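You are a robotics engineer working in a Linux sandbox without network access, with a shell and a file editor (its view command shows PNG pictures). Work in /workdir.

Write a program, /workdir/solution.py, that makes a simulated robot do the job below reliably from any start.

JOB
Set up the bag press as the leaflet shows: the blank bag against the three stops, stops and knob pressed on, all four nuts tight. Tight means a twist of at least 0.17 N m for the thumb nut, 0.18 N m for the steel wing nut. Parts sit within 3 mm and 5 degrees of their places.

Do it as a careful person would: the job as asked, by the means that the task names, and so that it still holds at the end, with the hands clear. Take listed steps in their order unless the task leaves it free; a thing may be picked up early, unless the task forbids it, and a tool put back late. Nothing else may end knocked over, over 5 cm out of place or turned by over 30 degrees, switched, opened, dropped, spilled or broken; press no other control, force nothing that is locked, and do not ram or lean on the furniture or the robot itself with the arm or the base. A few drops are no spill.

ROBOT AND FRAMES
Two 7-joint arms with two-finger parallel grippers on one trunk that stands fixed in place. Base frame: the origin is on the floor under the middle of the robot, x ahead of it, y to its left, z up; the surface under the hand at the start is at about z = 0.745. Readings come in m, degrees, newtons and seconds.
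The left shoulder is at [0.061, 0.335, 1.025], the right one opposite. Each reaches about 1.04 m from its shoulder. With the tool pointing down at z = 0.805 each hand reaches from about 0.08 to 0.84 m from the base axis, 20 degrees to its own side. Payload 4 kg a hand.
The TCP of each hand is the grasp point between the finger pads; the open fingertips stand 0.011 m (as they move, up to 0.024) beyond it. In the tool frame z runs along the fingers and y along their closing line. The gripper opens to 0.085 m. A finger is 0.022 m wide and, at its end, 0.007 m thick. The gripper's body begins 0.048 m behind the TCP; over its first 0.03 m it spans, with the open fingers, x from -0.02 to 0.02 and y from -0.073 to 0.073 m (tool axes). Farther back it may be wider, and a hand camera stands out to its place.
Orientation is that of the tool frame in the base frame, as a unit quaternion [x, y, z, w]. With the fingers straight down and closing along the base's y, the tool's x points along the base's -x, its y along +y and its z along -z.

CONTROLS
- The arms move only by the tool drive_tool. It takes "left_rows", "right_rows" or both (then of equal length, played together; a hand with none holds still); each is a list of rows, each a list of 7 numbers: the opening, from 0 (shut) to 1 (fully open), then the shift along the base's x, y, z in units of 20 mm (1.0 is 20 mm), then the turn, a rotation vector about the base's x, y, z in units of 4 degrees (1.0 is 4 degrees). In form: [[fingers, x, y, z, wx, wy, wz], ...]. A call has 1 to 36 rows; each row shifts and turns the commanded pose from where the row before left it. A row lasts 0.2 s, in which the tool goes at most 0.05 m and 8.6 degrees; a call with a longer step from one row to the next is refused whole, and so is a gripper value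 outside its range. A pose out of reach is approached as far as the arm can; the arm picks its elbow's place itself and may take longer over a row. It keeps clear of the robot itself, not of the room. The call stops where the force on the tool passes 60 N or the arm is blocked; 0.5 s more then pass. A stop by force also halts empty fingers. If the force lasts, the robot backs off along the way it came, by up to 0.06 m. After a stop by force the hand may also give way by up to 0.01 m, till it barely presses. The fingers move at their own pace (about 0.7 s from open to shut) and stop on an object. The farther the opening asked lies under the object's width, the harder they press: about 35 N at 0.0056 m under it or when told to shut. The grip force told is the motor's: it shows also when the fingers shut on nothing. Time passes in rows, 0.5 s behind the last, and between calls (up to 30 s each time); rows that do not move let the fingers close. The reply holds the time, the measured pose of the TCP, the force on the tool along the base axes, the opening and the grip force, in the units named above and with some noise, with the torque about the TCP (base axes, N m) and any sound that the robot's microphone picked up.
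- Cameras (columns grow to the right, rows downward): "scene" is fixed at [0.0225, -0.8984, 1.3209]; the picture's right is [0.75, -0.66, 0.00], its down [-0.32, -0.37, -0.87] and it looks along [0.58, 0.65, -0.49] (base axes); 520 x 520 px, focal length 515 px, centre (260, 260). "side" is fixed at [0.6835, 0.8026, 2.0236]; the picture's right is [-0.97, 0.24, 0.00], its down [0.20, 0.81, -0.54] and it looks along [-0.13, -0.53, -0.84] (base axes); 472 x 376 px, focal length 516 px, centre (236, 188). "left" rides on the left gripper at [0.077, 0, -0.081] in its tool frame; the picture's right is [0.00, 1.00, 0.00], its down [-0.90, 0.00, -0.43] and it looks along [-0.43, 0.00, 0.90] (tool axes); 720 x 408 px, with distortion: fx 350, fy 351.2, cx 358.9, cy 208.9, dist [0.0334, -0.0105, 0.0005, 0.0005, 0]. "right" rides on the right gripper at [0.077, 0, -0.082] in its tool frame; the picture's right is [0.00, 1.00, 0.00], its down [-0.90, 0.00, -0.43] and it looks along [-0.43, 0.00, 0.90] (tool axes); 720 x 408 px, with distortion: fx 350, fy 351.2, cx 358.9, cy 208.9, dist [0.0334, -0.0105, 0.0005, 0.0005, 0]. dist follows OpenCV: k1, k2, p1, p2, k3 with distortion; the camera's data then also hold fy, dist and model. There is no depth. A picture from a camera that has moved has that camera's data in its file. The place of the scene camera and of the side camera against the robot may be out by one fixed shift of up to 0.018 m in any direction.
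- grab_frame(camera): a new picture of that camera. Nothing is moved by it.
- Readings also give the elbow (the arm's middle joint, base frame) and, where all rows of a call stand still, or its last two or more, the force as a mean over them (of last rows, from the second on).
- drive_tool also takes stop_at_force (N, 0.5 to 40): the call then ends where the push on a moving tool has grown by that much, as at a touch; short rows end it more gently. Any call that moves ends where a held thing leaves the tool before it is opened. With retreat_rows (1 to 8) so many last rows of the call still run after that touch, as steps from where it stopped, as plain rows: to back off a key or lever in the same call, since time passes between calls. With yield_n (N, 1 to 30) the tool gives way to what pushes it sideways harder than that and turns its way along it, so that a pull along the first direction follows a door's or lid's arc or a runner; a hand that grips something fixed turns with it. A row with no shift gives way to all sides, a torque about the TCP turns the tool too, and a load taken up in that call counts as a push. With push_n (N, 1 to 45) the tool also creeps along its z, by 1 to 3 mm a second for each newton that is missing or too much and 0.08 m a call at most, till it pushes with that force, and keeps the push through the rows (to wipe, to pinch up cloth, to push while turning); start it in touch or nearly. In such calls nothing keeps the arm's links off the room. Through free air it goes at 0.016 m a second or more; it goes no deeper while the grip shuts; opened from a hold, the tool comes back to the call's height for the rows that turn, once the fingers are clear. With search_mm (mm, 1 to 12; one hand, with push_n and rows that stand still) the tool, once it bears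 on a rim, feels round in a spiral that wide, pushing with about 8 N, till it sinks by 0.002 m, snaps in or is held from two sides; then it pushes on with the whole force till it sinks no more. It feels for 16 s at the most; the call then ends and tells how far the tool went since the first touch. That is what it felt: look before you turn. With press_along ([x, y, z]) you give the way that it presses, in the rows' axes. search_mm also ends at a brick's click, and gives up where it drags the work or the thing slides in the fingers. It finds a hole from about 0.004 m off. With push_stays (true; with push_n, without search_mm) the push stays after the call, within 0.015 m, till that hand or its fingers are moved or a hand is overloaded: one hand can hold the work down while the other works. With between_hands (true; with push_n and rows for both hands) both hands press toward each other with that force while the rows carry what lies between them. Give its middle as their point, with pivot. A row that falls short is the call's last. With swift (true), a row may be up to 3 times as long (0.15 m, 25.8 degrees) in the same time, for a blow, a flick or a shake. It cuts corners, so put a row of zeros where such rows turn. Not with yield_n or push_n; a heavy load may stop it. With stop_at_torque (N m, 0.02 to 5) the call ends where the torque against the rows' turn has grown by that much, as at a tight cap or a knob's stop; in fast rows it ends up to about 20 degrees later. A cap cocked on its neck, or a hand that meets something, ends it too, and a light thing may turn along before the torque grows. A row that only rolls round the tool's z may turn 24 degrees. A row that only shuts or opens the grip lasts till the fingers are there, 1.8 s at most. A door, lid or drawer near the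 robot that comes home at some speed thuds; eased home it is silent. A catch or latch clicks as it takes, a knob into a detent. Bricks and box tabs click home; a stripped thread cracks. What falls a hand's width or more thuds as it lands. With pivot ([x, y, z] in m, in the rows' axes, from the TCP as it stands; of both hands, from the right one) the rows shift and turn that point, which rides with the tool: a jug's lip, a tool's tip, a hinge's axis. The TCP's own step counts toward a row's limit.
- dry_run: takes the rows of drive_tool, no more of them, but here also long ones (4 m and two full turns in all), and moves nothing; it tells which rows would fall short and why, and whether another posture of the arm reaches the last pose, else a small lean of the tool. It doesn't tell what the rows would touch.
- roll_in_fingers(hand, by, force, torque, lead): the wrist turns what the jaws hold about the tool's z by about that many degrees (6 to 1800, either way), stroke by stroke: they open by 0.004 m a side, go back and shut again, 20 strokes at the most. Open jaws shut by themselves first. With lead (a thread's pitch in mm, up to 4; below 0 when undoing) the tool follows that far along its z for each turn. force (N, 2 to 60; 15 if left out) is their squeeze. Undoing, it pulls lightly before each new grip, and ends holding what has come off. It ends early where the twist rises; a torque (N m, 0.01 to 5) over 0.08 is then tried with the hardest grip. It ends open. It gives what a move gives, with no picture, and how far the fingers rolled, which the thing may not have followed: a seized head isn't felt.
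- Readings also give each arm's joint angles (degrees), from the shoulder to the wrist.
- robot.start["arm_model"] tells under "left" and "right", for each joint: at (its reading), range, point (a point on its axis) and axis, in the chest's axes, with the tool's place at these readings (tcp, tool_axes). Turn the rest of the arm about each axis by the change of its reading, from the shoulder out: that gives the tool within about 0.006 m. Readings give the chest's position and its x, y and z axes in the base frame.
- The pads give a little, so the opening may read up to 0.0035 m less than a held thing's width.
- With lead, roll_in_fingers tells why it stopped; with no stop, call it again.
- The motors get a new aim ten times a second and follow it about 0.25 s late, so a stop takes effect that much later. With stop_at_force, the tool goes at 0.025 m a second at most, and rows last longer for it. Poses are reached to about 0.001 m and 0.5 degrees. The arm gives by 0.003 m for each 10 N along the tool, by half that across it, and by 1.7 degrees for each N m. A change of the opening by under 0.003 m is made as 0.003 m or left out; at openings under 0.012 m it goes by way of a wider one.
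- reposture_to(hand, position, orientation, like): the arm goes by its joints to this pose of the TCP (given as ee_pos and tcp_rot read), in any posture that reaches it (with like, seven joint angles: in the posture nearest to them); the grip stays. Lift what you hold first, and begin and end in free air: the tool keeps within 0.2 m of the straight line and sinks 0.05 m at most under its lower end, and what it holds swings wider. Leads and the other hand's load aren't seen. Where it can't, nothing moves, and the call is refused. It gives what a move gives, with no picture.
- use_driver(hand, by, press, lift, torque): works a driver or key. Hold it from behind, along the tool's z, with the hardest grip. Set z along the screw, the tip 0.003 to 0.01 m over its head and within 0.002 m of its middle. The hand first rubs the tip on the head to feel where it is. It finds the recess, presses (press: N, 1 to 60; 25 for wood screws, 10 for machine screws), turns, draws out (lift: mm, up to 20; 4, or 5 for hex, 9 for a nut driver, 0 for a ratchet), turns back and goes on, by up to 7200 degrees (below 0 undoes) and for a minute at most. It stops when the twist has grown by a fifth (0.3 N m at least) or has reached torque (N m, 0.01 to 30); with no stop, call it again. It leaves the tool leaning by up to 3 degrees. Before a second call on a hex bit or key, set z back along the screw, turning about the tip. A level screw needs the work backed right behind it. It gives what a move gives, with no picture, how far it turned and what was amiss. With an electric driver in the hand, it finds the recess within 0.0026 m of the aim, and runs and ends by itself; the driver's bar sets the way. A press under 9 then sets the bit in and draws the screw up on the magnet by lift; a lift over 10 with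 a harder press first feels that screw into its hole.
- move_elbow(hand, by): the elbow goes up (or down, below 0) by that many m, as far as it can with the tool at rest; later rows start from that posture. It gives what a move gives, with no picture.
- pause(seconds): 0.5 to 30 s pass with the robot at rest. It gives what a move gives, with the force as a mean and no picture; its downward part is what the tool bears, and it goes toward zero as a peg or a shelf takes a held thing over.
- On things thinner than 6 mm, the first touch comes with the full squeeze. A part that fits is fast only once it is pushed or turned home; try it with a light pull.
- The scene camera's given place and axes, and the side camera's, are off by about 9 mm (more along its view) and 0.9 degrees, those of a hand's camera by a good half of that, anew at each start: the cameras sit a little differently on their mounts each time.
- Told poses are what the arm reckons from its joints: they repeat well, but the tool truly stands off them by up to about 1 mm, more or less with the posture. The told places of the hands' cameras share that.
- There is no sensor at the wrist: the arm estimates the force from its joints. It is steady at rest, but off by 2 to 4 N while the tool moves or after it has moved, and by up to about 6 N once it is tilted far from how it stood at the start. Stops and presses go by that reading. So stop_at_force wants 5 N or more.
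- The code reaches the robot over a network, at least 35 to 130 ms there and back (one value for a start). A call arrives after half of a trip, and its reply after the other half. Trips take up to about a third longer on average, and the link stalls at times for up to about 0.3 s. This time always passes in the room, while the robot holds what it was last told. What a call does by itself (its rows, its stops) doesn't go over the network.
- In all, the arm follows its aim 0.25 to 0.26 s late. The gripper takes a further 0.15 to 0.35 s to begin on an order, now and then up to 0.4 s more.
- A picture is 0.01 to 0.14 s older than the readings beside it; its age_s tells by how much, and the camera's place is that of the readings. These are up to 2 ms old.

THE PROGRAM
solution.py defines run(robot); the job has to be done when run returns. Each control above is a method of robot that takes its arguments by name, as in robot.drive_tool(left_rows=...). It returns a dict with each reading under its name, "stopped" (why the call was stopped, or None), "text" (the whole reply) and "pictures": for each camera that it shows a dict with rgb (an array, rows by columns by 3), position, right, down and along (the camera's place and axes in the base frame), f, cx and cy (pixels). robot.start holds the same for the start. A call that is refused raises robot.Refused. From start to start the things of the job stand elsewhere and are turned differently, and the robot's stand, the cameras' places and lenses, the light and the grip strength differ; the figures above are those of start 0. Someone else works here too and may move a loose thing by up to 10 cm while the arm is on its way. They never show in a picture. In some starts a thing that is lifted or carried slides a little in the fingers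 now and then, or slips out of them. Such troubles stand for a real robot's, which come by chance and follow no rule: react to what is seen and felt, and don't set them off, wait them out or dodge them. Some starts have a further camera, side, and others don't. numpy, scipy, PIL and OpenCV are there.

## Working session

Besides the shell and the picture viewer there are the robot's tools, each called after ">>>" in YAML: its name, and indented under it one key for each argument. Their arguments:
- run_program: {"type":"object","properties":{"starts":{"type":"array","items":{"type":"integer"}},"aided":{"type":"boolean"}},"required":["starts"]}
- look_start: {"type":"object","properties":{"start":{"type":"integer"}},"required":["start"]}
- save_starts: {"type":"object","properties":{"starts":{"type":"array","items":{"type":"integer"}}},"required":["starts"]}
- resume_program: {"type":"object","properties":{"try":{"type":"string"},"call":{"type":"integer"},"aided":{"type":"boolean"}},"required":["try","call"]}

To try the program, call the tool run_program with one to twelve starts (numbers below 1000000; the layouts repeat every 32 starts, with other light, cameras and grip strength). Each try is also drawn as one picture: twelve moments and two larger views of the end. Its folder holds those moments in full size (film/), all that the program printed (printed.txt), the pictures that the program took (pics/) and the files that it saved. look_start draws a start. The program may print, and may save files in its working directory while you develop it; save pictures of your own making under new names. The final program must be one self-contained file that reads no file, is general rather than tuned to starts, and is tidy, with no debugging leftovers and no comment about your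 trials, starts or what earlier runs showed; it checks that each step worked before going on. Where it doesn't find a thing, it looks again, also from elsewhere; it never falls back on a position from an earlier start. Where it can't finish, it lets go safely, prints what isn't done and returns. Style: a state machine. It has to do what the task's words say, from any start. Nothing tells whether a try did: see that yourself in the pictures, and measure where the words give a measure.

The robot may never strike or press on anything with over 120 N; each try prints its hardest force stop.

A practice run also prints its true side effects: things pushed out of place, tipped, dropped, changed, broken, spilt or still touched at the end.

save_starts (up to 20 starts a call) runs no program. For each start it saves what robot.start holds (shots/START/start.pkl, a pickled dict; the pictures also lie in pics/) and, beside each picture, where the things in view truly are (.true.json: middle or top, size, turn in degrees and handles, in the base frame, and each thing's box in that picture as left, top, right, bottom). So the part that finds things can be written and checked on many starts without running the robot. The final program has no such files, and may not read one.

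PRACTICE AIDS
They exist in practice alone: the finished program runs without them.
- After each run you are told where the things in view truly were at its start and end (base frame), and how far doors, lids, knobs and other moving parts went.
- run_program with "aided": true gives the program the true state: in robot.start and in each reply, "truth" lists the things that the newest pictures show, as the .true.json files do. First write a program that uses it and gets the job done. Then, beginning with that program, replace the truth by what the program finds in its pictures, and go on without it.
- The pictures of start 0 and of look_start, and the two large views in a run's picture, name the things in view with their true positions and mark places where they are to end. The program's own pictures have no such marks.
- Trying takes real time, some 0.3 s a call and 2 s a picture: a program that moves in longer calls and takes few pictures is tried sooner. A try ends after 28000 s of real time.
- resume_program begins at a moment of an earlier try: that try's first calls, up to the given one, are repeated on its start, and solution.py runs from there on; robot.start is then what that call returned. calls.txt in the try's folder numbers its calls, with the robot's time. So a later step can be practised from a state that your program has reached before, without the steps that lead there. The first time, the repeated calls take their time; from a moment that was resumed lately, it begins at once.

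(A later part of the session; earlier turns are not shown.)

```bash
cd /workdir && cat src/g_plan.py
```

```text
# ---------------------------------------------------------------- planning ways and looks

SIGHT = np.array([-np.sin(np.radians(19)), 0, np.cos(np.radians(19))])


def route(world, arm, goal, load=None):
    """Waypoints from the arm's aim to the goal that keep the hand and its load clear of everything, or None."""
    hand = hand_boxes(max(arm.opening, arm.asked_opening), min(arm.opening, arm.asked_opening))

    def clearance(pose):
        if load is None:
            return world.clearance(hand, pose)
        return min(world.clearance(hand, pose, load), world.clearance(load.shape.boxes, pose @ load.in_hand, load))

    def above(pose, z, back):
        p = np.r_[pose.p[:2] + back * unit(arm.shoulder + 0.3 * X - pose.p)[:2], max(z, pose.p[2])]
        return Pose(p, pose.R)

    start = arm.aim
    ends = [(end.p, clearance(end)) for end in (start, goal)]
    ways = [[goal]] + [[above(start, z, back), above(goal, z, back), goal]
                       for z in (0.84, 0.87, 0.91, 0.96, 1.02, 1.08) for back in (0, 0.06, 0.15)]
    for enough, way in itertools.product((min(0.018, 0.005 + 0.08 * distance(start, goal)), 0.005), ways):
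        poses = [pose for pose, _ in arm.course(way, 0.015, 6)]
        spans = arm.posture(np.array([pose.p for pose in poses]), np.array([pose.R for pose in poses]))[0]
        if 0.25 < spans.min() and spans.max() < 0.73 and all(
                clearance(pose) >= min(enough, *(gap - MM + 0.2 * np.linalg.norm(pose.p - p) for p, gap in ends)) for pose in poses):
            return way
    return None


def viewpoint(world, arm, target, span, yaw=None, *but, along=Z):
    """A pose of the tool from which its camera sees the target, or None: about this far off, with this yaw, along this line."""
    options = []
    for new_yaw, tip, more in itertools.product(range(-180, 180, 15), (-20, -10, 0, 10, 20), (0, 0.04, 0.1)):
        for away in (0, 12, 24, 36):
            outward = np.cross(unit((target - arm.shoulder) * (1, 1, 0)), Z)
            R = turn(outward, away) @ turn(Z, new_yaw) @ turn(Y, -tip) @ DOWN
            turned = abs(wrap(new_yaw - (arm.yaw if yaw is None else yaw))) / (150 if yaw is None else 20)
            options.append((target - R @ (CAMERA_PLACE + (span + more) * SIGHT), R, turned + abs(tip) / 30 + away / 15 + more / 0.04))
    p, R, cost = map(np.array, zip(*options))
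    cost += arm.strain(p, R) + 5 * ramp(np.abs(R @ SIGHT @ along), 0.6, 0.25)
    around = target + box(-12, 12, -12, 12, 0, 5) * MM
    for i in np.argsort(cost)[:min(400, np.isfinite(cost).sum())]:
        pose = Pose(p[i], R[i])
        if world.clearance(hand_boxes(FULL_OPENING), pose, enough=0.03) >= 0.025 and not any(
                thing.shape.hides(thing.pose.inv(around), thing.pose.inv(pose(CAMERA_PLACE))).any()
                for thing in world.others(*but) if thing.shape.radius > 0.05 and thing.shape.gaps(thing.pose.inv([target]))[0] > 0.02):
            return pose
    return None


# ---------------------------------------------------------------- planning grasps

PLAY = 5 * MM
HOVER = 0.05
DEAREST_TRANSFER = 25
# Ways to open the fingers round a thing, the roomiest first: play on each side, shift along the closing line, and a cost.
GAPES = [(PLAY, 0, 0), (3 * MM, 0, 0.7), (3.5 * MM, 2 * MM, 1.5), (3.5 * MM, -2 * MM, 1.5)]


def footing(kind, grasps, pose, level, easy_lean):
    """By grasp and by the thing's symmetry: what the tool's lean costs; infinite where the hand would meet this level."""
    p, R = grasps.at([pose @ same for same in kind.same])
    lean = np.degrees(np.arccos(np.clip(-R[..., 2, 2], -1, 1)))
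    cost = np.where((lean < 2.6 * easy_lean) & (np.abs(R[..., 2, 1]) < 0.5), (lean / easy_lean) ** 2, np.inf)
    for width in np.unique(grasps.width):
        chosen = np.isfinite(cost) & (grasps.width == width)[:, None]
        heights = p[chosen][:, 2:] + R[chosen][:, 2] @ box_corners(hand_boxes(width + 2 * PLAY, width)).T - level
        cost[chosen] += np.where((heights[:, :48].min(1) > 1.4 * MM) & (heights[:, 48:].min(1) > 8 * MM), 0, np.inf)
    return cost


def way_out(tool):
    """The direction nearest to upward in which the fingers can leave what lies between them."""
    return unit(Z - tool.R[:, 1] * tool.R[2, 1])


def roomiest_gape(world, tool, width, *but):
    """How the fingers can open at this pose and leave it: (play, shift, cost), with an infinite cost if they cannot."""
    for play, shift, cost in GAPES:
        boxes, pose = hand_boxes(width + 2 * play, width), tool.shifted(shift * tool.R[:, 1])
        body = world.clearance(boxes[6:], pose, *but) - 4 * MM
        if body < -2 * MM:
            break
        gap = min(body, world.clearance(boxes[:6], pose, *but))
        if gap > 0.7 * MM:
            gap = min(gap, *(world.clearance(boxes, pose.shifted(rise * way_out(pose)), *but) for rise in (0.012, 0.03)))
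        if gap > 0.7 * MM:
            return play, shift, cost + ramp(gap, 4 * MM, MM)
    return 0.0, 0.0, np.inf


def steadiness(kind, resting):
    """How steadily the thing stands like this: the width of its foot against its height."""
    corners = resting(kind.shape.corners)
    foot = corners[corners[:, 2] < 0.3 * MM, :2]
    return min(np.ptp(foot @ turn(Z, yaw)[:2, 0]) for yaw in range(0, 180, 10)) / corners[:, 2].max()


class End:
    """One end of a transfer: what each grasp costs an arm with the thing at this pose."""

    def __init__(self, world, arm, thing, grasps, pose, cost, rise=HOVER):
        self.world, self.arm, self.thing, self.grasps = world, arm, thing, grasps
        self.poses = [pose @ same for same in thing.kind.same]
        self.cost, self.gapes = cost.copy(), {}
        rows, columns = np.nonzero(np.isfinite(cost))
        rotations = np.array([pose.R for pose in self.poses])[columns]
        p = np.array([pose.p for pose in self.poses])[columns] + np.einsum("nij,nj->ni", rotations, grasps.p[rows])
        R = rotations @ grasps.R[rows]
        self.cost[rows, columns] += np.maximum(arm.strain(p, R), arm.strain(p + rise * Z, R))

    def best(self, grasp):
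        """The thing's pose that suits the grasp best, with the fingers' play and shift there."""
        column = self.cost[grasp].argmin()
        return self.poses[column], *self.gapes[grasp, column]

    def check(self, grasp):
        """Charges the grasp for how near the hand comes to other things; tells whether that was known already."""
        column = self.cost[grasp].argmin()
        if (grasp, column) in self.gapes:
            return True
        tool = self.poses[column] @ self.grasps[grasp]
        *self.gapes[grasp, column], cost = roomiest_gape(self.world, tool, self.grasps.width[grasp], self.thing)
        self.cost[grasp, column] += cost
        return False


@dataclasses.dataclass
class Transfer:
    """How an arm takes a thing from one pose to another; `take` and `hold` are the tool's poses in the thing's frame."""
    arm: Arm
    start: Pose
    goal: Pose
    take: Pose
    hold: Pose
    width: float
    first_opening: float
    last_opening: float
    cost: float
    final: bool = True
    rough: bool = False


def grasp_costs(start, goal):
    return start.grasps.cost + start.cost.min(1) + goal.cost.min(1)


def cheapest_transfer(start, goal, limit=np.inf):
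    """The cheapest transfer between two ends of one arm, or None if there is none under the limit."""
    while True:
        total = grasp_costs(start, goal)
        grasp = total.argmin()
        if total[grasp] >= limit:
            return None
        if start.check(grasp) and goal.check(grasp):
            (first, play, shift), (last, last_play, last_shift) = start.best(grasp), goal.best(grasp)
            width = goal.grasps.width[grasp]
            return Transfer(start.arm, first, last, start.grasps[grasp] @ Pose(shift * Y), goal.grasps[grasp], width,
                            start.grasps.width[grasp] + 2 * play, width + 2 * (last_play - abs(last_shift)), total[grasp])


def turns_of(kind, resting, step):
    """The resting in all its distinct turns about the upright."""
    period = 360 // sum(angle_between(same.R @ resting.R[2], resting.R[2]) < 1 for same in kind.same)
    return [placed(yaw=yaw) @ resting for yaw in range(0, period, step)]


def cheapest_between(starts, goals, limit):
    """The cheapest transfer by any arm between two poses of a thing, or None if there is none under the limit."""
    chosen = None
    for start, goal in zip(starts, goals):
        chosen = cheapest_transfer(start, goal, chosen.cost if chosen else limit) or chosen
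    return chosen


def first_of_chain(stages, toll):
    """The first transfer of the cheapest chain from the first stage to the last, or None.

    Links count at their least possible cost till they are on the best chain; only then is the room for the hand checked.
    """
    costs = np.array([[end.cost.min(1) for end in stage] for stage in stages])
    grasps, known = stages[-1][0].grasps, {}
    links = np.array([(grasps.cost + cost + costs).min((1, 2)) for cost in costs])
    for _ in range(200):
        before = dijkstra(np.where(links < DEAREST_TRANSFER, links + toll, np.inf), indices=0, return_predecessors=True)[1]
        chain = [len(stages) - 1]
        while chain[0] > 0:
            chain.insert(0, before[chain[0]])
        if chain[0] < 0:
            return None
        a, b = next((link for link in itertools.pairwise(chain) if link not in known), (None, None))
        if a is None:
            return dataclasses.replace(known[0, chain[1]], final=len(chain) == 2)
        transfer = cheapest_between(stages[a], stages[b], links[a, b] + 2)
        if transfer:
            known[a, b] = transfer
        links[a, b] = transfer.cost if transfer else links[a, b] + 2
        for i in (a, b):
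            costs[i] = [end.cost.min(1) for end in stages[i]]
            links[i] = links[:, i] = np.maximum(links[i], (grasps.cost + costs[i] + costs).min((1, 2)))
    return None


def plan_transfer(world, arms, thing, goal, entry, toll):
    """The next transfer on the thing's cheapest way to the goal; every setting down on the way costs the toll."""
    kind = thing.kind
    start_footing = footing(kind, kind.takes, thing.pose, thing.pose(thing.shape.corners)[:, 2].min(), 30)
    goal_footing = footing(kind, kind.holds, goal, PLATE_LEVEL, 15)
    starts = [End(world, arm, thing, kind.takes, thing.pose, start_footing + bias) for arm, bias in arms.items()]
    goals = [End(world, arm, thing, kind.holds, goal, goal_footing, entry + 0.02) for arm in arms]
    direct = cheapest_between(starts, goals, DEAREST_TRANSFER if kind is BAG else toll + 1)
    if direct or kind is BAG:
        return direct
    spots, stages = world.free_spots(thing, [thing.place, (0.5, 0)] + [arm.easy_spot for arm in arms]), []
    for resting in kind.restings:
        stand = footing(kind, kind.holds, resting, 0, 30) + 1.5 * ramp(steadiness(kind, resting), 0.3, 0.05)
        poses = [way.shifted(spot) for way in turns_of(kind, resting, 30) for spot in spots if np.isfinite(stand).any()]
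        stages += [[End(world, arm, thing, kind.holds, pose, stand) for arm in arms] for pose in poses if world.has_room(thing, pose)]
    return first_of_chain([starts] + stages + [goals], toll)


def plan_moving_aside(world, arms, thing):
    """A transfer that sets the thing down on a free spot, lying as it does now; or None."""
    kind, resting, transfers = thing.kind, nearest_resting(thing.kind, thing.pose)[0], []
    start_footing = footing(kind, kind.takes, thing.pose, thing.pose(thing.shape.corners)[:, 2].min(), 30)
    stand = footing(kind, kind.holds, resting, 0, 30)
    for arm, bias in arms.items():
        start = End(world, arm, thing, kind.takes, thing.pose, start_footing + bias)
        spot = world.free_spots(thing, [arm.easy_spot], MAT_LEVEL)[0]
        transfers += [cheapest_transfer(start, End(world, arm, thing, kind.holds, way.shifted(spot), stand), 12)
                      for way in turns_of(kind, resting, 30) if world.has_room(thing, way.shifted(spot))]
    return min((dataclasses.replace(transfer, final=False) for transfer in transfers if transfer), key=lambda it: it.cost, default=None)


def rough_grips(thing):
    """All level closing lines across the thing, whatever its faces, and across the bar's studs: (cost, the tool's pose, the width)."""
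    points = thing.pose(thing.shape.points)
    for part in [points] + [thing.pose(stud * MM) for stud in BAR_PINS if thing.kind is BAR]:
        low, size = part.min(0), np.ptp(part, axis=0)
        for yaw, lean in itertools.product(range(0, 360, 15), (0, 15, -15, 20, -20, 30, -30, 45, -45)):
            R = turn(Z, yaw) @ turn(Y, lean) @ DOWN
            for share, ahead in itertools.product((0.15, 0.35, 0.5, 0.6, 0.72)[:5 if part is points else 3], (-12, -6, 0, 6, 12)):
                tips = low + size * (0.5, 0.5, share) + ahead * MM * unit(R[:, 0] * (1, 1, 0)) + 6 * MM * abs(R[2, 0]) * Z
                local = (points - tips) @ R
                across = local[(np.abs(local[:, 0]) < 11 * MM) & (local[:, 2] < -MM), 1]
                width = np.ptp(across) if len(across) > 5 else 0
                if 5 * MM < width < 0.07:
                    tool = Pose(tips + R @ (0, across.min() + width / 2, -fingertip(width)), R)
                    yield abs(ahead) / 6 + 3 * share + abs(lean) / 30 + width / 0.02 + 2 * (part is not points), tool, width


def plan_rough_transfer(world, arms, thing):
    """For a thing that no proper grasp reaches: a transfer that carries it, as it lies, to a freer spot; or None."""
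    grips, options, goals = list(rough_grips(thing)), [], {}
    p, R = np.reshape([tool.p for _, tool, _ in grips], (-1, 3)), np.reshape([tool.R for _, tool, _ in grips], (-1, 3, 3))
    foot = np.r_[thing.place[:2], thing.pose(thing.shape.corners)[:, 2].min()]
    for arm, bias in arms.items():
        strains = np.maximum(arm.strain(p, R), arm.strain(p + HOVER * Z, R))
        options += [(cost + bias + strain, arm, tool, width) for (cost, tool, width), strain in zip(grips, strains) if strain < np.inf]
        spot = world.free_spots(thing, [arm.easy_spot], PLATE_LEVEL if thing.kind is BAR else MAT_LEVEL)[0]
        ways = [thing.pose.turned(turn(Z, yaw), foot).shifted(spot - foot) for yaw in sorted(range(-120, 121, 15), key=abs)]
        goals[arm] = [way for way in ways if distance(way, thing.pose) > 0.05 and world.has_room(thing, way)]
    for cost, arm, tool, width in sorted(options, key=lambda option: option[0]):
        if box_gaps(tool.inv(thing.pose(thing.shape.points)), hand_boxes(width + 2 * PLAY)).min() > 2 * MM:
            (play, shift, extra), hold = roomiest_gape(world, tool, width, thing), thing.pose.inv @ tool
            for goal in goals[arm] * bool(extra < np.inf):
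                put = goal @ hold
                if arm.strain(put.p, put.R) < 2 and roomiest_gape(world, put, width, thing)[0] == PLAY:
                    return Transfer(arm, thing.pose, goal, hold @ Pose(shift * Y), hold, width, width + 2 * play, width + 2 * PLAY,
                                    cost + extra, False, True)
    return None


def plan_righting(world, arms, nut):
    """For a wing nut that lies flat: a transfer by its wing tips that stands it up so far that it drops onto its foot; or None.

    The fingers brush the ground with their corners; the lower a wing tip lies, the less they may lean.
    """
    tips = nut.pose(np.array([(-19.7, 0, 18), (19.7, 0, 18)]) * MM)
    width, floor = np.linalg.norm((tips[1] - tips[0])[:2]), world.ground(tips)[tips[:, 2].argmin()]
    across = unit((tips[1] - tips[0]) * (1, 1, 0))
    ahead = np.cross(Z, across) * np.sign(np.cross(Z, across) @ nut.pose.R[:, 2])
    height, options = tips[:, 2].min() + 1.6 * MM - floor, []
    for arm, bias in arms.items():
        spots = world.free_spots(nut, [nut.place, arm.easy_spot], MAT_LEVEL)
        for lean, short, spot, yaw in itertools.product((6, 10, 14, 20, 26, 32), (0, 8, 16, 20, 24), spots, range(-150, 181, 30)):
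            R = turn(Z, heading(ahead)) @ turn(Y, lean) @ DOWN
            tool = Pose(np.r_[tips.mean(0)[:2], floor - MM] + 3 * MM * ahead - R @ (11 * MM, 0, fingertip(width)), R)
            overlap, swing = (3 * MM * ahead - height * Z) @ R[:, 2], nut.pose.tilt - short
            goal = Pose(R=turn(Z, yaw) @ turn(np.cross(ahead, Z), swing) @ nut.pose.R)
            goal = goal.shifted(spot - goal(nut.shape.corners)[:, 2].min() * Z)
            put = goal @ nut.pose.inv @ tool
            options.append((bias + 12 * ramp(overlap, 4 * MM, 0) + (lean / 30) ** 2 + (short / 16) ** 2 + ((swing - lean) / 58) ** 4
                            + abs(yaw) / 180 + np.linalg.norm(spot - nut.place) / 0.3
                            + arm.strain(tool.p, tool.R) + arm.strain(put.p, put.R), arm, tool, goal))
    for cost, arm, tool, goal in sorted((option for option in options if option[0] < np.inf), key=lambda option: option[0])[:300]:
        (play, shift, extra), hold = roomiest_gape(world, tool.raised(4 * MM), width, nut), nut.pose.inv @ tool
        if extra < np.inf and roomiest_gape(world, goal @ hold, width, nut)[0] == PLAY:
            return Transfer(arm, nut.pose, goal, hold @ Pose(shift * Y), hold, width, width + 2 * play, width + 2 * PLAY, cost + extra, False)
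    return None


def plan_putting_aside(world, arm, thing):
    """A pose in which the arm can set down the thing as it now holds it, or None."""
    options = []
    hand = hand_boxes(arm.opening + 2 * PLAY, arm.opening)
    for spot, resting, same, yaw in itertools.product(world.free_spots(thing, [thing.place, arm.easy_spot]),
                                                      thing.kind.restings, thing.kind.same, range(0, 360, 30)):
        pose = placed(*spot, yaw) @ resting @ same
        tool = pose @ thing.in_hand.inv
        lean = angle_between(tool.R[:, 2], -Z)
        if lean < 70:
            options.append((lean / 20 + np.linalg.norm(spot - thing.place) / 0.2 + arm.strain(tool.p, tool.R), pose))
    for cost, pose in sorted(options, key=lambda option: option[0]):
        if np.isfinite(cost) and world.has_room(thing, pose) and world.clearance(hand, pose @ thing.in_hand.inv, thing) > 0.3 * MM:
            return pose
    return None


# ---------------------------------------------------------------- planning presses and strokes

def fingertip_stance(world, arms, point, *but, reach=np.zeros(3)):
    """An arm and a pose at which its shut fingertips stand on the point, or None; they can go on by `reach`, flat side first."""
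    options, yaws = [], heading(reach) + np.array([90, -90]) if reach.any() else range(0, 360, 15)
    for (arm, bias), yaw, lean in itertools.product(arms.items(), yaws, (0, 12, -12, 22, -22, 32, -32, 42, -42)):
        R = turn(Z, yaw) @ turn(Y, lean) @ DOWN
        corner = np.array([6.35 * MM * np.sign(-R[2, 0]) * (lean != 0), 0, fingertip(0) - 4.65 * MM])
        p = point + 4.65 * MM * Z - R @ corner
        strain = arm.strain(np.array([p, p + reach, p + 0.03 * Z]), np.array([R] * 3)).max()
        options.append((bias + strain + (lean / 22) ** 2 + abs(wrap(yaw - arm.yaw)) / 360, arm, Pose(p, R)))
    for cost, arm, pose in sorted(options, key=lambda option: option[0]):
        if np.isfinite(cost) and all(world.clearance(hand_boxes(0), pose.shifted(shift + 4 * MM * Z), *but) > 3 * MM
                                     for shift in (0 * reach, reach)):
            return arm, pose
    return None


def hover_pose(world, arm, thing, tool, landmarks):
    """A pose near this one of the tool from which its camera sees most of the landmarks past the held thing."""
    ahead = unit(tool.R[:, 0] * (1, 1, 0))
    hand, options = hand_boxes(arm.opening), [(0.0, tool)]
    for (back, aside), rise in itertools.product(((0.05, 0), (0.03, 0), (0, 0), (0.02, 0.07), (0.02, -0.07), (-0.04, 0.05), (-0.04, -0.05)),
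                                                 (0, 0.03, 0.07)):
        pose = tool.shifted(-back * ahead + aside * np.cross(Z, ahead) + rise * Z)
        held, eye = pose @ thing.in_hand, pose(CAMERA_PLACE)
        if arm.strain(pose.p, pose.R) < np.inf and min(world.clearance(hand, pose, thing), world.clearance(thing.shape.boxes, held, thing)) > 0.01:
            sight = pose.inv(landmarks) - CAMERA_PLACE
            shown = (np.abs(np.degrees(np.arctan2(-sight[:, 0], sight[:, 2])) - 25) < 27) & (np.abs(sight[:, 1]) < 0.9 * sight[:, 2])
            for shape, at in ((thing.shape, held), (finger_shape(round(arm.opening / MM)), pose)):
                shown &= ~shape.hides(at.inv(landmarks), at.inv(eye), 3 * MM)
            options.append(((shown * unit(eye - landmarks)[:, 2] / np.linalg.norm(sight, axis=1)).sum(), pose))
    return max(options, key=lambda option: option[0])[1]


class Strokes:
    """The tool's poses round a nut, by their yaw; the lean either turns with the nut or stays toward the shoulder."""

    def __init__(self, world, arm, nut, height, opening, lean, carried):
        self.arm, self.lean, self.carried = arm, lean, carried
        self.tips, self.reach = nut.pose.p + height * Z, fingertip(0.022)
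        self.outward = unit((nut.pose.p - arm.shoulder) * (1, 1, 0))
        yaws = heading(self.outward) + np.arange(-160, 161, 10)
        poses = [self.at(yaw) for yaw in yaws]
        free = [arm.strain(pose.p, pose.R) < 2.6 and arm.posture(pose.p + 0.035 * Z, pose.R)[0] < 0.7295 and abs(arm.winding(pose, yaw)) < 166
                and world.clearance(hand_boxes(opening), pose, nut) > 2 * MM for pose, yaw in zip(poses, yaws)]
        runs = [[yaw for _, yaw in run] for ok, run in itertools.groupby(zip(free, yaws), key=lambda pair: pair[0]) if ok]
        run = max(runs, key=len, default=[0])
        self.last, self.first = run[0], run[-1]

    def at(self, yaw, rise=0.0):
        if self.carried:
            R = turn(Z, yaw) @ turn(Y, self.lean) @ DOWN
        else:
            R = turn(np.cross(self.outward, Z), self.lean) @ turn(Z, yaw) @ DOWN
        return Pose(self.tips + rise * Z - self.reach * R[:, 2], R)

    def sweep(self, start, end, rise, gently=False, **options):
        """Turns the tool from one yaw to another."""
        step = 8 if gently or self.carried and self.lean else 20
        yaws = np.linspace(start, end, 2 + int(abs(end - start) / step))
        self.arm.move(self.at(start, rise)) if distance(self.arm.aim, self.at(start, rise)) > 0.2 * MM else None
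        return self.arm.move(*[self.at(yaw, rise) for yaw in yaws[1:]], swing=step + 0.3, **options)


def plan_strokes(world, arms, nut, height, opening, carried):
    """The widest and least leaning strokes that an arm can make round the nut, or None."""
    leans = (0, -10, -16, -22, -28, 22) if carried else (0, 4, 8, 12, 16)
    enough = 60 if carried else 230
    options = []
    for (arm, bias), lean in itertools.product(arms.items(), leans):
        strokes = Strokes(world, arm, nut, height, opening, lean, carried)
        if strokes.first - strokes.last >= enough:
            options.append((bias + abs(lean) / 6 + 300 / (strokes.first - strokes.last), strokes))
    return min(options, key=lambda option: option[0], default=(0, None))[1]
```

```bash
cd /workdir && sed -n '222,290p' runs/055_start336/log.txt | cut -c1-200; grep -c "REFUSED" runs/0[45]*/log.txt | grep -v ":0"; grep -c "go failed True None" runs/0[45]*/log.txt | grep -v ":0"
```

```text
   held ([-0.36 0.017 0.001] [-0 0.026 0.001]) ([-0.607 0.01 0.416] [-0 -0.079 -0.001]) (0.78 0.794)
set_down keeper #289 t563 v49 right
   set down [-0.15 -0.113 -0.005] None
choose keeper #293 t569 v49 right
inspect keeper #293 t569 v49 right
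   inspect keeper ([0.697 -1.946 -0.032] [0.629 0.017 0.772] -149.9 0 1.32)
plan keeper #298 t579 v50 left
   transfer left final 2.3 w 24.0 pick [0.631 0.015 0.8] -59.9 [-8.6 -5.0 0] put [0.771 0.136 0.821] -0.342 [-0.06 -10.0 0]
grasp keeper #298 t579 v50 left
   pregrasp [0.313 0.093 -0] [-0 -0 -0.065] (145.0 165.5) 0.861
   gripped 0.024 0.024 [-0.603 0.016 0.531]
carry keeper #304 t589 v51 left
   held ([-2.3 -0.003 -0.001] [0 -0.001 -0]) ([-2.0 0.002 -0.591] [-0 -0.309 -0.001]) (0.643 0.699)
   base [0.6 -1.065 0] 0.975
seat keeper #306 t592 v53 left
   seat [1.298 0.099 17.1] [0.04 0.016 -0.115] [0 -0.1 0.7] stopped in row 9 (left hand): the force on the too
   seat [-2.1 1.899 -1.703] [-0.323 -0.211 0.084] [-0.3 -2.0 1.5] stopped in row 2 (left hand): it sank and bears ag
fasten keeper #312 t608 v53 left
check keeper #312 t608 v53 left
   in place [-0.334 0.394 1.115] [0.618 -0.464 -0.122] 0.765 0.878
choose keeper #316 t611 v54 left
inspect keeper #316 t611 v54 left
   MISS [-50.3 -21.7 24.6] [0.127 2.3 2.8] [0.6 0.9 0.6] 
   go failed True None [0.05 0.022 -0.025]
   move_elbow 0.183
   MISS [-49.3 -21.7 24.0] [0.127 2.3 2.8] [-0.2 0.1 0.8] 
   go failed True None [0.049 0.022 -0.024]
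   move_elbow 0.18
   REFUSED reposture_to it found no way there; nothing moved
recover keeper #322 t628 v54 right
choose keeper #322 t628 v54 right
inspect keeper #322 t628 v54 right
   MISS [-87.5 -0.978 59.7] [2.0 4.3 0.973] [-0.8 0 -0.7] 
   go failed True None [0.088 0.001 -0.06]
   move_elbow 0.215
   MISS [-85.5 0.922 57.8] [2.0 4.2 0.978] [-0.7 -0.7 0.8] 
   go failed True None [0.086 -0.001 -0.058]
   move_elbow 0.196
   REFUSED reposture_to it found no way there; nothing moved
recover keeper #327 t636 v54 right
choose keeper #327 t636 v54 right
track_plate keeper #327 t636 v54 right
   move_elbow 0.089
   move_elbow 0.101
   plate [-0.376 1.462 0] -0.094 (1.092)
choose keeper #333 t644 v54 right
inspect keeper #333 t644 v54 right
   MISS [-60.2 104.2 67.7] [0.045 4.8 15.6] [1.6 1.5 0.1] 
   go failed True None [0.06 -0.104 -0.068]
   move_elbow 0.173
   MISS [-58.4 102.3 65.9] [0.015 4.5 15.3] [1.1 0.6 -0.2] 
   go failed True None [0.058 -0.102 -0.066]
   move_elbow 0.162
   REFUSED reposture_to it found no way there; nothing moved
recover keeper #338 t654 v54 right
choose keeper #338 t654 v54 right
inspect keeper #338 t654 v54 right
   MISS [-73.4 -0.978 50.9] [1.048 4.2 2.5] [-1.2 0.2 0.4] 
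   go failed True None [0.073 0.001 -0.051]
   move_elbow 0.199
   MISS [-73.3 -0.278 49.7] [1.128 4.1 2.5] [0 1.1 0] 
   go failed True None [0.073 0 -0.05]
   move_elbow 0.2
   reposture_to None
   inspect keeper ([0.146 0.406 0.082] [0.866 -0.357 0.754] 146.9 0 1.218)
plan keeper #348 t681 v55 right
   transfer right final 7.0 w 56.0 pick [0.862 -0.351 0.777] -33.1 [-10.9 -16.8 0] put [0.764 -0.106 0.816] 89.6 [20.0 -0.152 0]
grasp keeper #348 t681 v55 right
   pregrasp [0.219 0.351 0.001] [0 -0 -0.096] (150.3 186.9) 0.792
runs/055_start336/log.txt:3
runs/040_start292/log.txt:1
runs/044_start291/log.txt:1
runs/053_start324/log.txt:1
runs/053_start331/log.txt:1
runs/053_start332/log.txt:1
runs/055_start335/log.txt:1
runs/055_start336/log.txt:8
runs/055_start337/log.txt:1
```

```bash
cd /workdir && cat build.py; cat dev.py | head -60; cat src/f_world.py
```

```text
"""build.py            -> lib.py and final solution.py (no #DEV lines)
   build.py dev [extra.py] -> solution.py with logging and checkpoints"""
import glob,sys
s=''.join(open(f).read() for f in sorted(glob.glob('/workdir/src/*.py')))
clean=''.join(l for l in s.splitlines(True) if not l.rstrip().endswith('#DEV'))
open('/workdir/lib.py','w').write(clean)
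if len(sys.argv)>1:
    s+='\n\n'+open('/workdir/exp/devwrap.py').read()
    for f in sys.argv[2:]: s+='\n\n'+open(f).read()
    open('/workdir/solution.py','w').write(s)
else: open('/workdir/solution.py','w').write(clean)
import numpy as np, cv2, json, glob
from scipy.spatial.transform import Rotation as Rot
DOWN=Rot.from_quat([0,1,0,0])
def load(f):
    c=json.load(open(f.replace('.png','.json'))); c['rgb']=cv2.imread(f)[:,:,::-1].copy(); return c
def Kd(c): return np.array([[c['f'],0,c['cx']],[0,c.get('fy',c['f']),c['cy']],[0,0,1.]]),np.array(c.get('dist',[0]*5),float)
def Rm(c): return np.array([c['right'],c['down'],c['along']],float)
def ray(c,uv):
    K,d=Kd(c); n=cv2.undistortPoints(np.array(uv,float).reshape(-1,1,2),K,d).reshape(-1,2)
    r=np.c_[n,np.ones(len(n))]@Rm(c); return r/np.linalg.norm(r,axis=1)[:,None]
def proj(c,P):
    K,d=Kd(c); X=(np.array(P,float).reshape(-1,3)-c['position'])@Rm(c).T
    return cv2.projectPoints(X,np.zeros(3),np.zeros(3),K,d)[0].reshape(-1,2)
def onz(c,uv,z):
    r=ray(c,uv); p=np.array(c['position']); return p+r*((z-p[2])/r[:,2])[:,None]
def tri(obs):
    A=np.zeros((3,3));b=np.zeros(3)
    for c,uv in obs:
        r=ray(c,uv)[0]; M=np.eye(3)-np.outer(r,r); A+=M; b+=M@np.array(c['position'])
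    return np.linalg.solve(A,b)
class A:
    def __init__(s,robot):
        s.r=robot; s.last=robot.start
    def pose(s,h): return np.array(s.last[h+'_ee_pos']),Rot.from_quat(s.last[h+'_tcp_rot'])
    def go(s,h,p,R,o=1.0,step=0.04,**kw):
        p0,R0=s.pose(h); d=np.array(p)-p0; w=(R*R0.inv()).as_rotvec(degrees=True)
        n=int(max(1,np.ceil(np.linalg.norm(d)/step),np.ceil(np.linalg.norm(w)/8)))
        rows=[[o,*(d/n/0.02),*(w/n/4)]]*n
        rows=[[float(x) for x in r] for r in rows]
        s.last=s.r.drive_tool(**{h+'_rows':rows},**kw)
        p1,R1=s.pose(h)
        print(h,np.round(p1-p,4),np.round((R1*R.inv()).as_rotvec(degrees=True),2),s.last['stopped'],s.last[h+'_contact_force'],s.last[h+'_opening'],s.last[h+'_joint angles'])
def yawR(yaw,tilt=0):
    return Rot.from_euler('z',yaw,degrees=True)*Rot.from_euler('y',tilt,degrees=True)*DOWN
def view(a,h,T,yaw,tilt,d,row=-5):
    R=yawR(yaw,tilt); ang=np.radians(25.5+row)
    dirv=R.apply([-np.sin(ang),0,np.cos(ang)])
    cam=np.array(T)-dirv*d; p=cam-R.apply([0.077,0,-0.081])
    a.go(h,p,R); a.r.grab_frame(camera=h)
def montage(ims,cols,out,s=1.0):
    ims=[cv2.resize(i,None,fx=s,fy=s,interpolation=cv2.INTER_CUBIC if s>1 else cv2.INTER_AREA) for i in ims]
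    H=max(i.shape[0] for i in ims);W=max(i.shape[1] for i in ims)
    ims=[cv2.copyMakeBorder(i,0,H-i.shape[0],0,W-i.shape[1],cv2.BORDER_CONSTANT) for i in ims]
    while len(ims)%cols: ims.append(ims[0]*0)
    cv2.imwrite(out,np.vstack([np.hstack(ims[i:i+cols]) for i in range(0,len(ims),cols)]))


# ---------------------------------------------------------------- what is known of the bench

RESTING, FREE = (6, 6, 0.8, 0.7, 0.7, 15), (6, 6, 5, 15, 15, 15)
FAINT, DOUBTFUL, LIKELY, SURE = 0.4, 0.6, 0.76, 0.85
BENCH, BAG_CORNER = (-570, 570, -215, 380), (-480, -180, 20, 290)
BENCH_FRONT = -0.306
STANDING = Pose((0, 0, 0.061), turn(X, 93))


def best(things):
    return max(things, key=lambda thing: thing.rating, default=None)


def nearest_resting(kind, pose):
    """The resting that is most like this pose, and the thing's own direction that points up in it."""
    ways = [(resting, same.R.T @ resting.R[2]) for resting in kind.restings for same in kind.same]
    return min(ways, key=lambda way: angle_between(way[1], pose.R[2]))


class World:
    """The things found so far, each where it was last seen."""

    def __init__(self):
        self.things, self.hunches = [], []
        self.plate = self.mat = None

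    def all(self, *kinds):
        return [thing for thing in self.things if thing.kind in kinds]

    def one(self, kind):
        return self.plate if kind is PLATE else self.all(kind)[0]

    def loose(self, *kinds):
        return [thing for thing in self.all(*kinds) if not thing.base]

    def others(self, *things):
        return [thing for thing in self.things if thing not in things]

    def forget(self, *things):
        self.things = self.others(*things)

    def without(self, *things):
        world = copy.copy(self)
        world.forget(*things)
        return world

    def riders(self, base):
        """The base with all that is fitted to it."""
        return [base] + [rider for thing in self.things if thing.base is base for rider in self.riders(thing)]

    def shift(self, base, motion):
        for thing in self.riders(base):
            thing.pose = motion @ thing.pose

    def missing(self, kind):
        return len(self.all(kind)) < kind.count

    def open_hunches(self):
        """The unclear patches that could be a part that is still missing."""
        return [hunch for hunch in self.hunches if any(map(self.missing, hunch[1]))]

    def area(self, x0, x1, y0, y1, z, cell):
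        """A chart of this part of the bench, given in mm in the plate's frame."""
        corners = self.plate.pose(box(x0, x1, y0, y1, 0, 0) * MM)
        return Chart(corners.min(0), corners.max(0), z, cell)

    def ground(self, points, *but):
        """The height of the bench, the mat, the plate or the screen under the points."""
        level = np.full(len(points), BENCH_LEVEL)
        for surface in (self.mat, self.plate):
            inside = (np.abs(surface.pose.inv(points)[:, :2]) < surface.shape.corners[:, :2].max(0)).all(1)
            level[inside] = surface.pose.p[2]
        for screen in self.all(SCREEN):
            if screen not in but and screen.pose.tilt < 5:
                beyond_mesh = (np.abs(screen.pose.inv(points)[:, :2]) - (0.08, 0.075)).max(1)
                level = np.where(beyond_mesh < 0.02, screen.pose.p[2] + 0.02 * (beyond_mesh > 0), level)
        return level

    def levels(self, place, reach):
        """The heights on which a thing near this place may lie."""
        return sorted(set(self.ground(place + lathe([(0, 0), (reach, 0)], sides=8))))

    def dress(self, views, *but, flat=False):
        """The views, knowing of all things but these; with `flat`, the lying bag and screen count as ground."""
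        surfaces = [(thing, 0) for thing in (self.mat, self.plate) if thing]
        surfaces += [(thing, height * MM) for kind, height in ((BAG, 1), (SCREEN, 0.5), (SCREEN, 20))
                     for thing in self.all(kind) if flat and thing.pose.tilt < 5]
        return [view.among(self.others(*but) + [self.plate] * flat, surfaces) for view in views]

    def overlap(self, thing, *but):
        """The share of the thing that would lie inside other things."""
        points = thing.pose(thing.shape.points)
        inside = points[:, 2] < self.ground(points, thing, *but) - 4 * MM
        for other in self.others(thing, *but):
            if np.linalg.norm(other.place - thing.place) < other.shape.radius + thing.shape.radius:
                inside |= other.shape.contains(other.pose.inv(points), -0.5 * MM)
        return inside.mean()

    def clearance(self, boxes, pose, *but, enough=0.02):
        """How far these boxes stay from the ground and from all things but these."""
        corners, back = pose(box_corners(boxes)), pose.inv
        gap = min(enough, (corners[:, 2] - self.ground(corners, *self.all(SCREEN))).min())
        things = [self.plate] + self.others(*but)
        roughly = box_gaps(back([thing.place for thing in things]), boxes) - [thing.shape.radius for thing in things]
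        for thing in itertools.compress(things, roughly < gap):
            gap = min(gap, box_gaps((back @ thing.pose)(thing.shape.points), boxes).min(),
                      thing.shape.gaps(thing.pose.inv(corners)).min())
        return gap

    def has_room(self, thing, pose):
        """Whether the thing could stand here, on one level and clear of all else."""
        return (np.ptp(self.ground(pose(thing.shape.corners), thing)) < MM
                and self.clearance(thing.shape.boxes, pose.raised(0.02), thing) > 6 * MM
                and self.overlap(Thing(thing.kind, pose), thing) == 0)

    def nearest_obstacle(self, thing):
        """The loose part that crowds this one most, or None."""
        def room(other):
            points = other.pose(other.shape.points)
            apart = np.linalg.norm(points[:, :2] - thing.place[:2], axis=1) - (points[:, 2] - thing.place[2])
            return apart.min() + 0.03 * other.troubles

        return min((other for other in self.loose(SQUEEGEE, BAR, *SMALL_KINDS) if other is not thing and room(other) < 0.08),
                   key=room, default=None)

    def free_spots(self, thing, wishes, highest=PLATE_LEVEL):
        """For each wished place, a level spot near it with room for the thing."""
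        chart = self.area(*BENCH, 0, 5 * MM)
        level = self.ground(chart.grid.reshape(-1, 3), *self.all(SCREEN)).reshape(chart.shape).astype(np.float32)
        free = ((cv2.dilate(level, None) == cv2.erode(level, None)) & (level > MAT_LEVEL - MM) & (level < highest + MM)).astype(np.uint8)
        for other in self.others(thing):
            for piece in other.shape.pieces:
                cells = (other.pose(piece)[:, :2] - chart.low) / chart.cell
                cv2.fillConvexPoly(free, cv2.convexHull(np.round(cells[:, ::-1]).astype(np.int32)), 0)
        room = cv2.distanceTransform(free, cv2.DIST_L2, 3) * chart.cell - min(thing.shape.radius, 0.05)
        costs = [np.linalg.norm(chart.grid[..., :2] - wish[:2], axis=2) / 0.1 + 3 * ramp(room, 0.06, 0.01) + 9 * (room < 0.01)
                 for wish in wishes]
        cells = {np.unravel_index(cost.argmin(), chart.shape) for cost in costs}
        return [np.r_[chart.grid[cell][:2], level[cell]] for cell in sorted(cells)]

    # ------------------------------------------------------------ small parts

    def likeliest(self, sightings):
        """The sightings in order: first the one that is best borne out, explains most, and lies as things do."""
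        most = max(thing.evidence for thing in sightings) + 1

        def likelihood(thing):
            resting, up = nearest_resting(thing.kind, thing.pose)
            on_a_step = len(self.levels(thing.place, thing.shape.radius)) > 1
            propped = ramp(angle_between(up, thing.pose.R[2]), 2, 6) * (0.03 if on_a_step else 0.1)
            return (thing.rating + 0.3 * np.log((thing.evidence + 1) / most) + 0.08 * (resting is thing.kind.restings[0])
                    - propped - self.overlap(thing))

        return sorted(sightings, key=likelihood, reverse=True)

    def settle(self, thing, eye):
        """Slides the thing along the line of sight till it touches the ground; pictures tell its distance least well."""
        up = nearest_resting(thing.kind, thing.pose)[1]
        if angle_between(up, thing.pose.R[2]) < 4 and thing.kind in SMALL_KINDS:
            thing.pose = thing.pose.turned(Rotation.align_vectors([Z], [thing.pose.R @ up])[0].as_matrix(), thing.place)
        points = thing.pose(thing.shape.points)
        gaps = [(points[:, 2] - self.ground(points + shift, thing)).min() for shift in lathe([(0, 0), (2 * MM, 0)], sides=4)]
        gap, sight = min(gaps, key=abs), unit(eye - thing.place)
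        if abs(gap) < 5 * MM:
            thing.pose = thing.pose.shifted(-gap * sight / sight[2])

    def identify(self, views, kinds, place, thorough=False, hints=()):
        """The small part of one of these kinds that best explains what shows at this place."""
        views = nearest_views(views, place, 3)
        kinds = [kind for kind in kinds if self.missing(kind) or self.loose(kind)]
        if not views:
            return None
        levels = self.levels(place, 0.015)

        def guesses(ways, count):
            ranked = {kind: silhouette_guesses(views, kind, place, ways(kind)) for kind in kinds}
            most = max(found[0][0] for found in ranked.values())
            return [(kind, pose) for kind in kinds for cover, pose in ranked[kind][:count] if cover >= min(0.6 * most, most)]

        found = [sighting(views, kind, fit(views[:2], kind.shape, pose, RESTING, (5, 3, 2)))
                 for kind, pose in guesses(lambda kind: [way.raised(z) for way in kind.restings for z in levels], 14)]
        found += [sighting(views, thing.kind, fit(views, thing.shape, thing.pose, RESTING)) for thing in hints]
        found = self.likeliest(found)[:4]
        if len(views) > 1 and found[0].rating > 0.4:
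            found += [sighting(views, thing.kind, fit(views, thing.shape, thing.pose, FREE, (5, 4, 3, 2, 2))) for thing in found]
            if thorough and best(found).rating < 1:
                found += [sighting(views, kind, fit(views, kind.shape, pose, FREE, (8, 6, 4, 3, 2, 2)))
                          for kind, pose in guesses(lambda kind: [way.raised(levels[0]) for way in kind.leanings(24)], 40)]
        if len(views) > 1 and thorough and best(found).rating < SURE:
            found += [sighting(views, kind, fit(views, kind.shape, pose, FREE)) for kind in kinds
                      for pose in edge_guesses(views, kind.shape, place, [way.raised(levels[0]) for way in kind.leanings(14)])[:50]]
        return self.likeliest(found)[0]

    def patches(self, views, tones, levels):
        """Patches of these colours on things of about these heights: (tone, place), the clearest first."""
        found = [patch for level in levels for patch in colour_patches(views, self.area(*BENCH, level + 8 * MM, 1.5 * MM), tones)
                 if level == levels[np.abs(np.subtract(levels, self.ground(patch[2][None]))).argmin()]]
        return [(tone, np.r_[place[:2], self.ground(place[None])[0] + 8 * MM]) for _, tone, place in sorted(found, key=lambda patch: -patch[0])]

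    def spot_small_parts(self, views, kinds, anywhere=False, near=None):
        """Adds the missing parts of these kinds that the views clearly show; unclear patches become hunches.

        The clearest patches are tried first, or those nearest to a given place.
        """
        levels, patience = ((MAT_LEVEL, PLATE_LEVEL, PLATE_LEVEL + 0.022), 30) if anywhere else ((MAT_LEVEL,), 12)
        tried = [hunch[1:] for hunch in self.hunches]
        patches = self.patches(self.dress(views, flat=anywhere), sorted({kind.tone for kind in kinds}), levels)
        for tone, place in patches if near is None else sorted(patches, key=lambda patch: np.linalg.norm(patch[1] - near)):
            alike = lookalikes(tone)
            taken = any(np.linalg.norm((thing.place - place)[:2]) < thing.shape.radius for thing in self.all(*SMALL_KINDS))
            again = any(alike == kinds_tried and np.linalg.norm((place - there)[:2]) < 0.012 for kinds_tried, there in tried)
            printed = not anywhere and any((np.abs(screen.pose.inv(place)[:2]) < 0.1).all() for screen in self.all(SCREEN))
            if taken or again or printed or not patience or not any(self.missing(kind) for kind in alike if kind in kinds):
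                continue
            tried.append((alike, place))
            thing = self.identify(self.dress(views, flat=anywhere), alike, place)
            if not (thing and self.admit(thing, SURE)):
                self.hunches.append((thing.rating - 0.05 * len(self.hunches) if thing else 0.0, alike, place))
                patience -= 1

    def admit(self, thing, least):
        """Adds a sighting that is good enough; if there are then too many of its kind, the worst one goes."""
        if thing.rating < least or self.overlap(thing) > 0.2 or self.mat.pose.inv(thing.place)[1] < BENCH_FRONT:
            return False
        self.things.append(thing)
        self.forget(*sorted(self.all(thing.kind), key=lambda other: (bool(other.base), other.rating))[:-thing.kind.count])
        return True

    # ------------------------------------------------------------ large things

    def sight(self, views, kind, pose, slack):
        """A sighting of a large thing near this pose."""
        near = clearest_views(self.dress(views), kind.shape, pose, 4 if kind.shape.radius < 0.2 else len(views))
        return sighting(near, kind, fit(near, kind.shape, pose, slack, (12, 8) * (slack is FREE) + (8, 5, 3, 2, 2)))

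    def sight_large(self, views, kind, restings, area, yaws, count=5):
        """Sightings of a large thing that rests in one of these ways within the area."""
        found = []
        for resting in restings:
            points = resting(kind.shape.points)
            lengths = np.array([np.sum(np.abs(points[:, 2] - z) < 2 * MM) for z in points[:, 2]])
            height = points[lengths > 0.5 * lengths.max(), 2].max()
            middle = resting.inv(points[np.abs(points[:, 2] - height) < 2 * MM].mean(0))
            for pose in outline_candidates(self.dress(views), kind.shape, resting, height, area, yaws, count):
                for flip in (0, 180) if np.ptp(yaws) > 150 and kind is not SCREEN else (0,):
                    found.append(self.sight(views, kind, pose.turned(turn(Z, flip), pose(middle)), (8, 8, 0.3, 0.7, 0.7, 3)))
        return found

    def pin_score(self, views, screen, pose):
        """How well the views show the screen's pin where this pose puts it."""
        pin = Shape(SCREEN_PINS, step=0.7)
        views = clearest_views(self.dress(views, screen), pin, pose, 4)
        return edge_score(views, pin, fit(views, pin, pose, (1, 1, 0.3, 0.01, 0.01, 0.01), (3, 2)))

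    def spot_large(self, views, kind, area=BENCH, all_ways=False, hints=()):
        """Adds this large loose thing if the views show it within the area."""
        restings = kind.restings if kind is SQUEEGEE or all_ways and kind is not SCREEN else kind.restings[:1]
        yaws = range(0, 180, 2 if kind.shape.radius > 0.1 else 4)
        chart = self.area(*area, MAT_LEVEL, 2.5 * MM)
        if kind is BAG:
            yaw = round(self.plate.pose.yaw)
            found = self.sight_large(views, BAG, [STANDING], chart, range(yaw - 30, yaw + 31, 2))
            found += [self.sight(views, BAG, best(found).pose @ placed(x * MM), RESTING) for x in (-24, -12, 12, 24)]
        else:
            found = self.sight_large([view.among([self.plate]) for view in views], kind, restings, chart, yaws)
        for rise in (-0.009, 0, 0.01, 0.02) * all_ways:
            found += self.sight_large(views, kind, restings, self.area(-250, 250, -150, 150, PLATE_LEVEL + rise, 2.5 * MM), yaws, 2)
        hints = [*hints, *(thing.pose for thing in sorted(found, key=lambda thing: -thing.rating)[:8 * all_ways])]
        found += [self.sight(views, kind, pose, slack) for pose in hints for slack in (RESTING, FREE)]
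        thing = best(thing for thing in found if self.overlap(thing) < 0.15)
        if not thing or thing.rating < DOUBTFUL + 0.1 * (kind is BAR):
            return None
        if kind is SCREEN:
            thing.pose = max((thing.pose @ way for way in TWO_WAYS), key=lambda pose: self.pin_score(views, thing, pose))
        if kind is BAG and thing.pose.tilt > 60:
            self.things.append(Thing(BAG_STAND, placed(*thing.pose((0, -0.05, 0))[:2], MAT_LEVEL, thing.pose.yaw)))
        self.things.append(thing)
        return thing

    def spot_again(self, views, thing):
        """Looks for the thing at its last place, and then all round; tells whether it shows, else it is forgotten."""
        self.forget(thing, *self.all(BAG_STAND) * (thing.kind is BAG and thing.pose.tilt > 60))
        if thing.kind in SMALL_KINDS:
            least = np.clip(thing.rating - 0.08, DOUBTFUL, LIKELY) if thing.rating else SURE
            seen = self.spot_at(views, lookalikes(thing.kind.tone), thing.place, least, [thing])
            if not seen:
                known, self.hunches = list(self.things), []
                self.spot_small_parts(views, [thing.kind], True, thing.place)
                seen = next(iter(self.others(*known)), None)
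        else:
            x, y, _ = self.plate.pose.inv(thing.place) / MM
            area = BAG_CORNER if thing.kind is BAG else (x - 120, x + 120, y - 120, y + 120)
            seen = self.spot_large(views, thing.kind, area, thing.troubles > 0, [thing.pose])
        if seen and seen.kind is thing.kind:
            thing.pose, thing.rating = seen.pose, seen.rating
            self.things = self.others(seen) + [thing]
        return thing in self.things

    def spot_at(self, views, kinds, place, least, hints=()):
        """Adds the small part that close views show at this place, if they show it so well, and returns it.

        Where its edges are well borne out, less is asked of its colour: steel takes on that of its surroundings.
        """
        views = self.dress(views, flat=True)
        thing = self.identify(views, kinds, place, True, hints)
        if thing:
            least -= 0.12 * (edge_score(views, thing.shape, thing.pose) > 0.56)
            self.settle(thing, np.mean([view.pose.p for view in views], 0))
        return thing if thing and self.admit(thing, least) else None

    def spot_plate(self, views):
        """Finds the plate roughly, by cameras that are not calibrated yet; for now, all the room behind it counts as taken."""
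        middle = colour_peak(views, "green", Chart((0.1, -0.6), (1.1, 0.6), PLATE_LEVEL, 6 * MM), 0.29)
        plate = best(self.sight_large(views, PLATE, [placed(z=PLATE_THICKNESS)],
                                      Chart(middle - 0.05, middle + 0.05, MAT_LEVEL, 3 * MM), range(-120, -59, 2)))
        if plate and plate.rating > FAINT:
            self.plate = Thing(PLATE, placed(*plate.pose.p[:2], PLATE_LEVEL, plate.pose.yaw))
            self.mat = Thing(MAT, self.plate.pose.raised(-PLATE_THICKNESS))
            self.things = [Thing(EASEL, self.mat.pose @ placed(x, 0.17)) for x in (-0.05, 0.05)]

    def plate_near(self, views, pose):
        """A sighting of the plate within a few centimetres of this pose."""
        near = clearest_views(views, PLATE_SHAPE, pose, 6)
        pose = fit(near, PLATE_SHAPE, pose, (15, 15, 0.05, 0.005, 0.005, 2), (14, 8, 5, 3))
        pose = slid_onto_edges(near, [PLATE_SHAPE, PINS_SHAPE], pose, 0.027)
        pose = fit(views, WHOLE_PLATE_SHAPE, pose, (2, 2, 0.05, 0.005, 0.005, 0.5), (3, 2, 2))
        return sighting(near, PLATE, placed(*pose.p[:2], PLATE_LEVEL, pose.yaw))

    def track_plate(self, views):
        """Finds where the plate has been shifted to; what is fitted to it has gone along."""
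        yaw, middle = round(self.plate.pose.yaw), self.plate.pose.p[:2]
        found = [self.plate_near(self.dress(views, *self.all(PINS)), self.plate.pose)]
        if found[0].rating < SURE:
            views = self.dress(views, *self.riders(self.plate))
            chart = Chart(middle - 0.12, middle + 0.12, MAT_LEVEL, 3 * MM)
            found += [self.plate_near(views, pose) for pose in
                      outline_candidates(views, PLATE_SHAPE, placed(z=PLATE_THICKNESS), PLATE_THICKNESS, chart, range(yaw - 20, yaw + 21, 2), 3)]
        seen = best(found)
        log("plate", (seen.pose.p - self.plate.pose.p) / MM, seen.pose.yaw - self.plate.pose.yaw, [it.rating for it in found])  #DEV
        if seen.rating > DOUBTFUL:
            self.shift(self.plate, seen.pose @ self.plate.pose.inv)

    def track_stops(self, views):
        """Puts the plate where the three stops on it show."""
        views = self.dress(views, *self.all(STOP, PINS, BAG))
        pose = slid_onto_edges(views, [THREE_STOPS_SHAPE], self.plate.pose, 0.01)
        pose = fit(views, THREE_STOPS_SHAPE, pose, (3, 3, 0.3, 0.01, 0.01, 1), (5, 3, 2, 2))
        self.shift(self.plate, placed(*pose.p[:2], PLATE_LEVEL, pose.yaw) @ self.plate.pose.inv)

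    def spot_fixtures(self, views):
        """Finds the plate exactly, the mat under it and the leaflet's easel behind it."""
        self.things = []
        self.plate.pose = self.plate_near(views, self.plate.pose).pose
        yaw = round(self.plate.pose.yaw)
        mat = best(self.sight_large(views, MAT, [placed(z=MAT_THICKNESS)],
                                    self.area(-200, 200, -150, 200, BENCH_LEVEL, 3 * MM), range(yaw - 6, yaw + 7), 3))
        self.mat.pose = placed(*mat.pose.p[:2], MAT_LEVEL, mat.pose.yaw)
        feet = outline_candidates(views, LEAFLET_SHAPE, Pose(), 3 * MM, self.area(-250, 250, 165, 330, MAT_LEVEL, 2.5 * MM),
                                  np.arange(yaw - 8, yaw + 8, 0.5), 3)
        near = clearest_views(views, LEAFLET_SHAPE, feet[0], 8)
        leaflet = best(sighting(near, LEAFLET, fit(near, LEAFLET_SHAPE, foot @ placed(x * MM), (10, 5, 0.3, 0.1, 0.1, 1), (12, 6, 3)))
                       for foot in feet for x in range(-60, 61, 12))
        self.things = [Thing(PINS, self.plate.pose), Thing(EASEL, leaflet.pose)]
        self.things[0].base = self.plate
        return min(mat.rating, leaflet.rating) > DOUBTFUL

    def spot_loose_things(self, views, kinds, all_ways=False, near=None):
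        """Adds what is missing of these kinds, the large ones first."""
        for kind in kinds:
            if kind not in SMALL_KINDS and self.missing(kind):
                self.spot_large(views, kind, BAG_CORNER if kind is BAG else BENCH, all_ways)
        if any(self.missing(kind) for kind in kinds if kind in SMALL_KINDS):
            self.spot_small_parts(views, [kind for kind in kinds if kind in SMALL_KINDS], all_ways, near)
```

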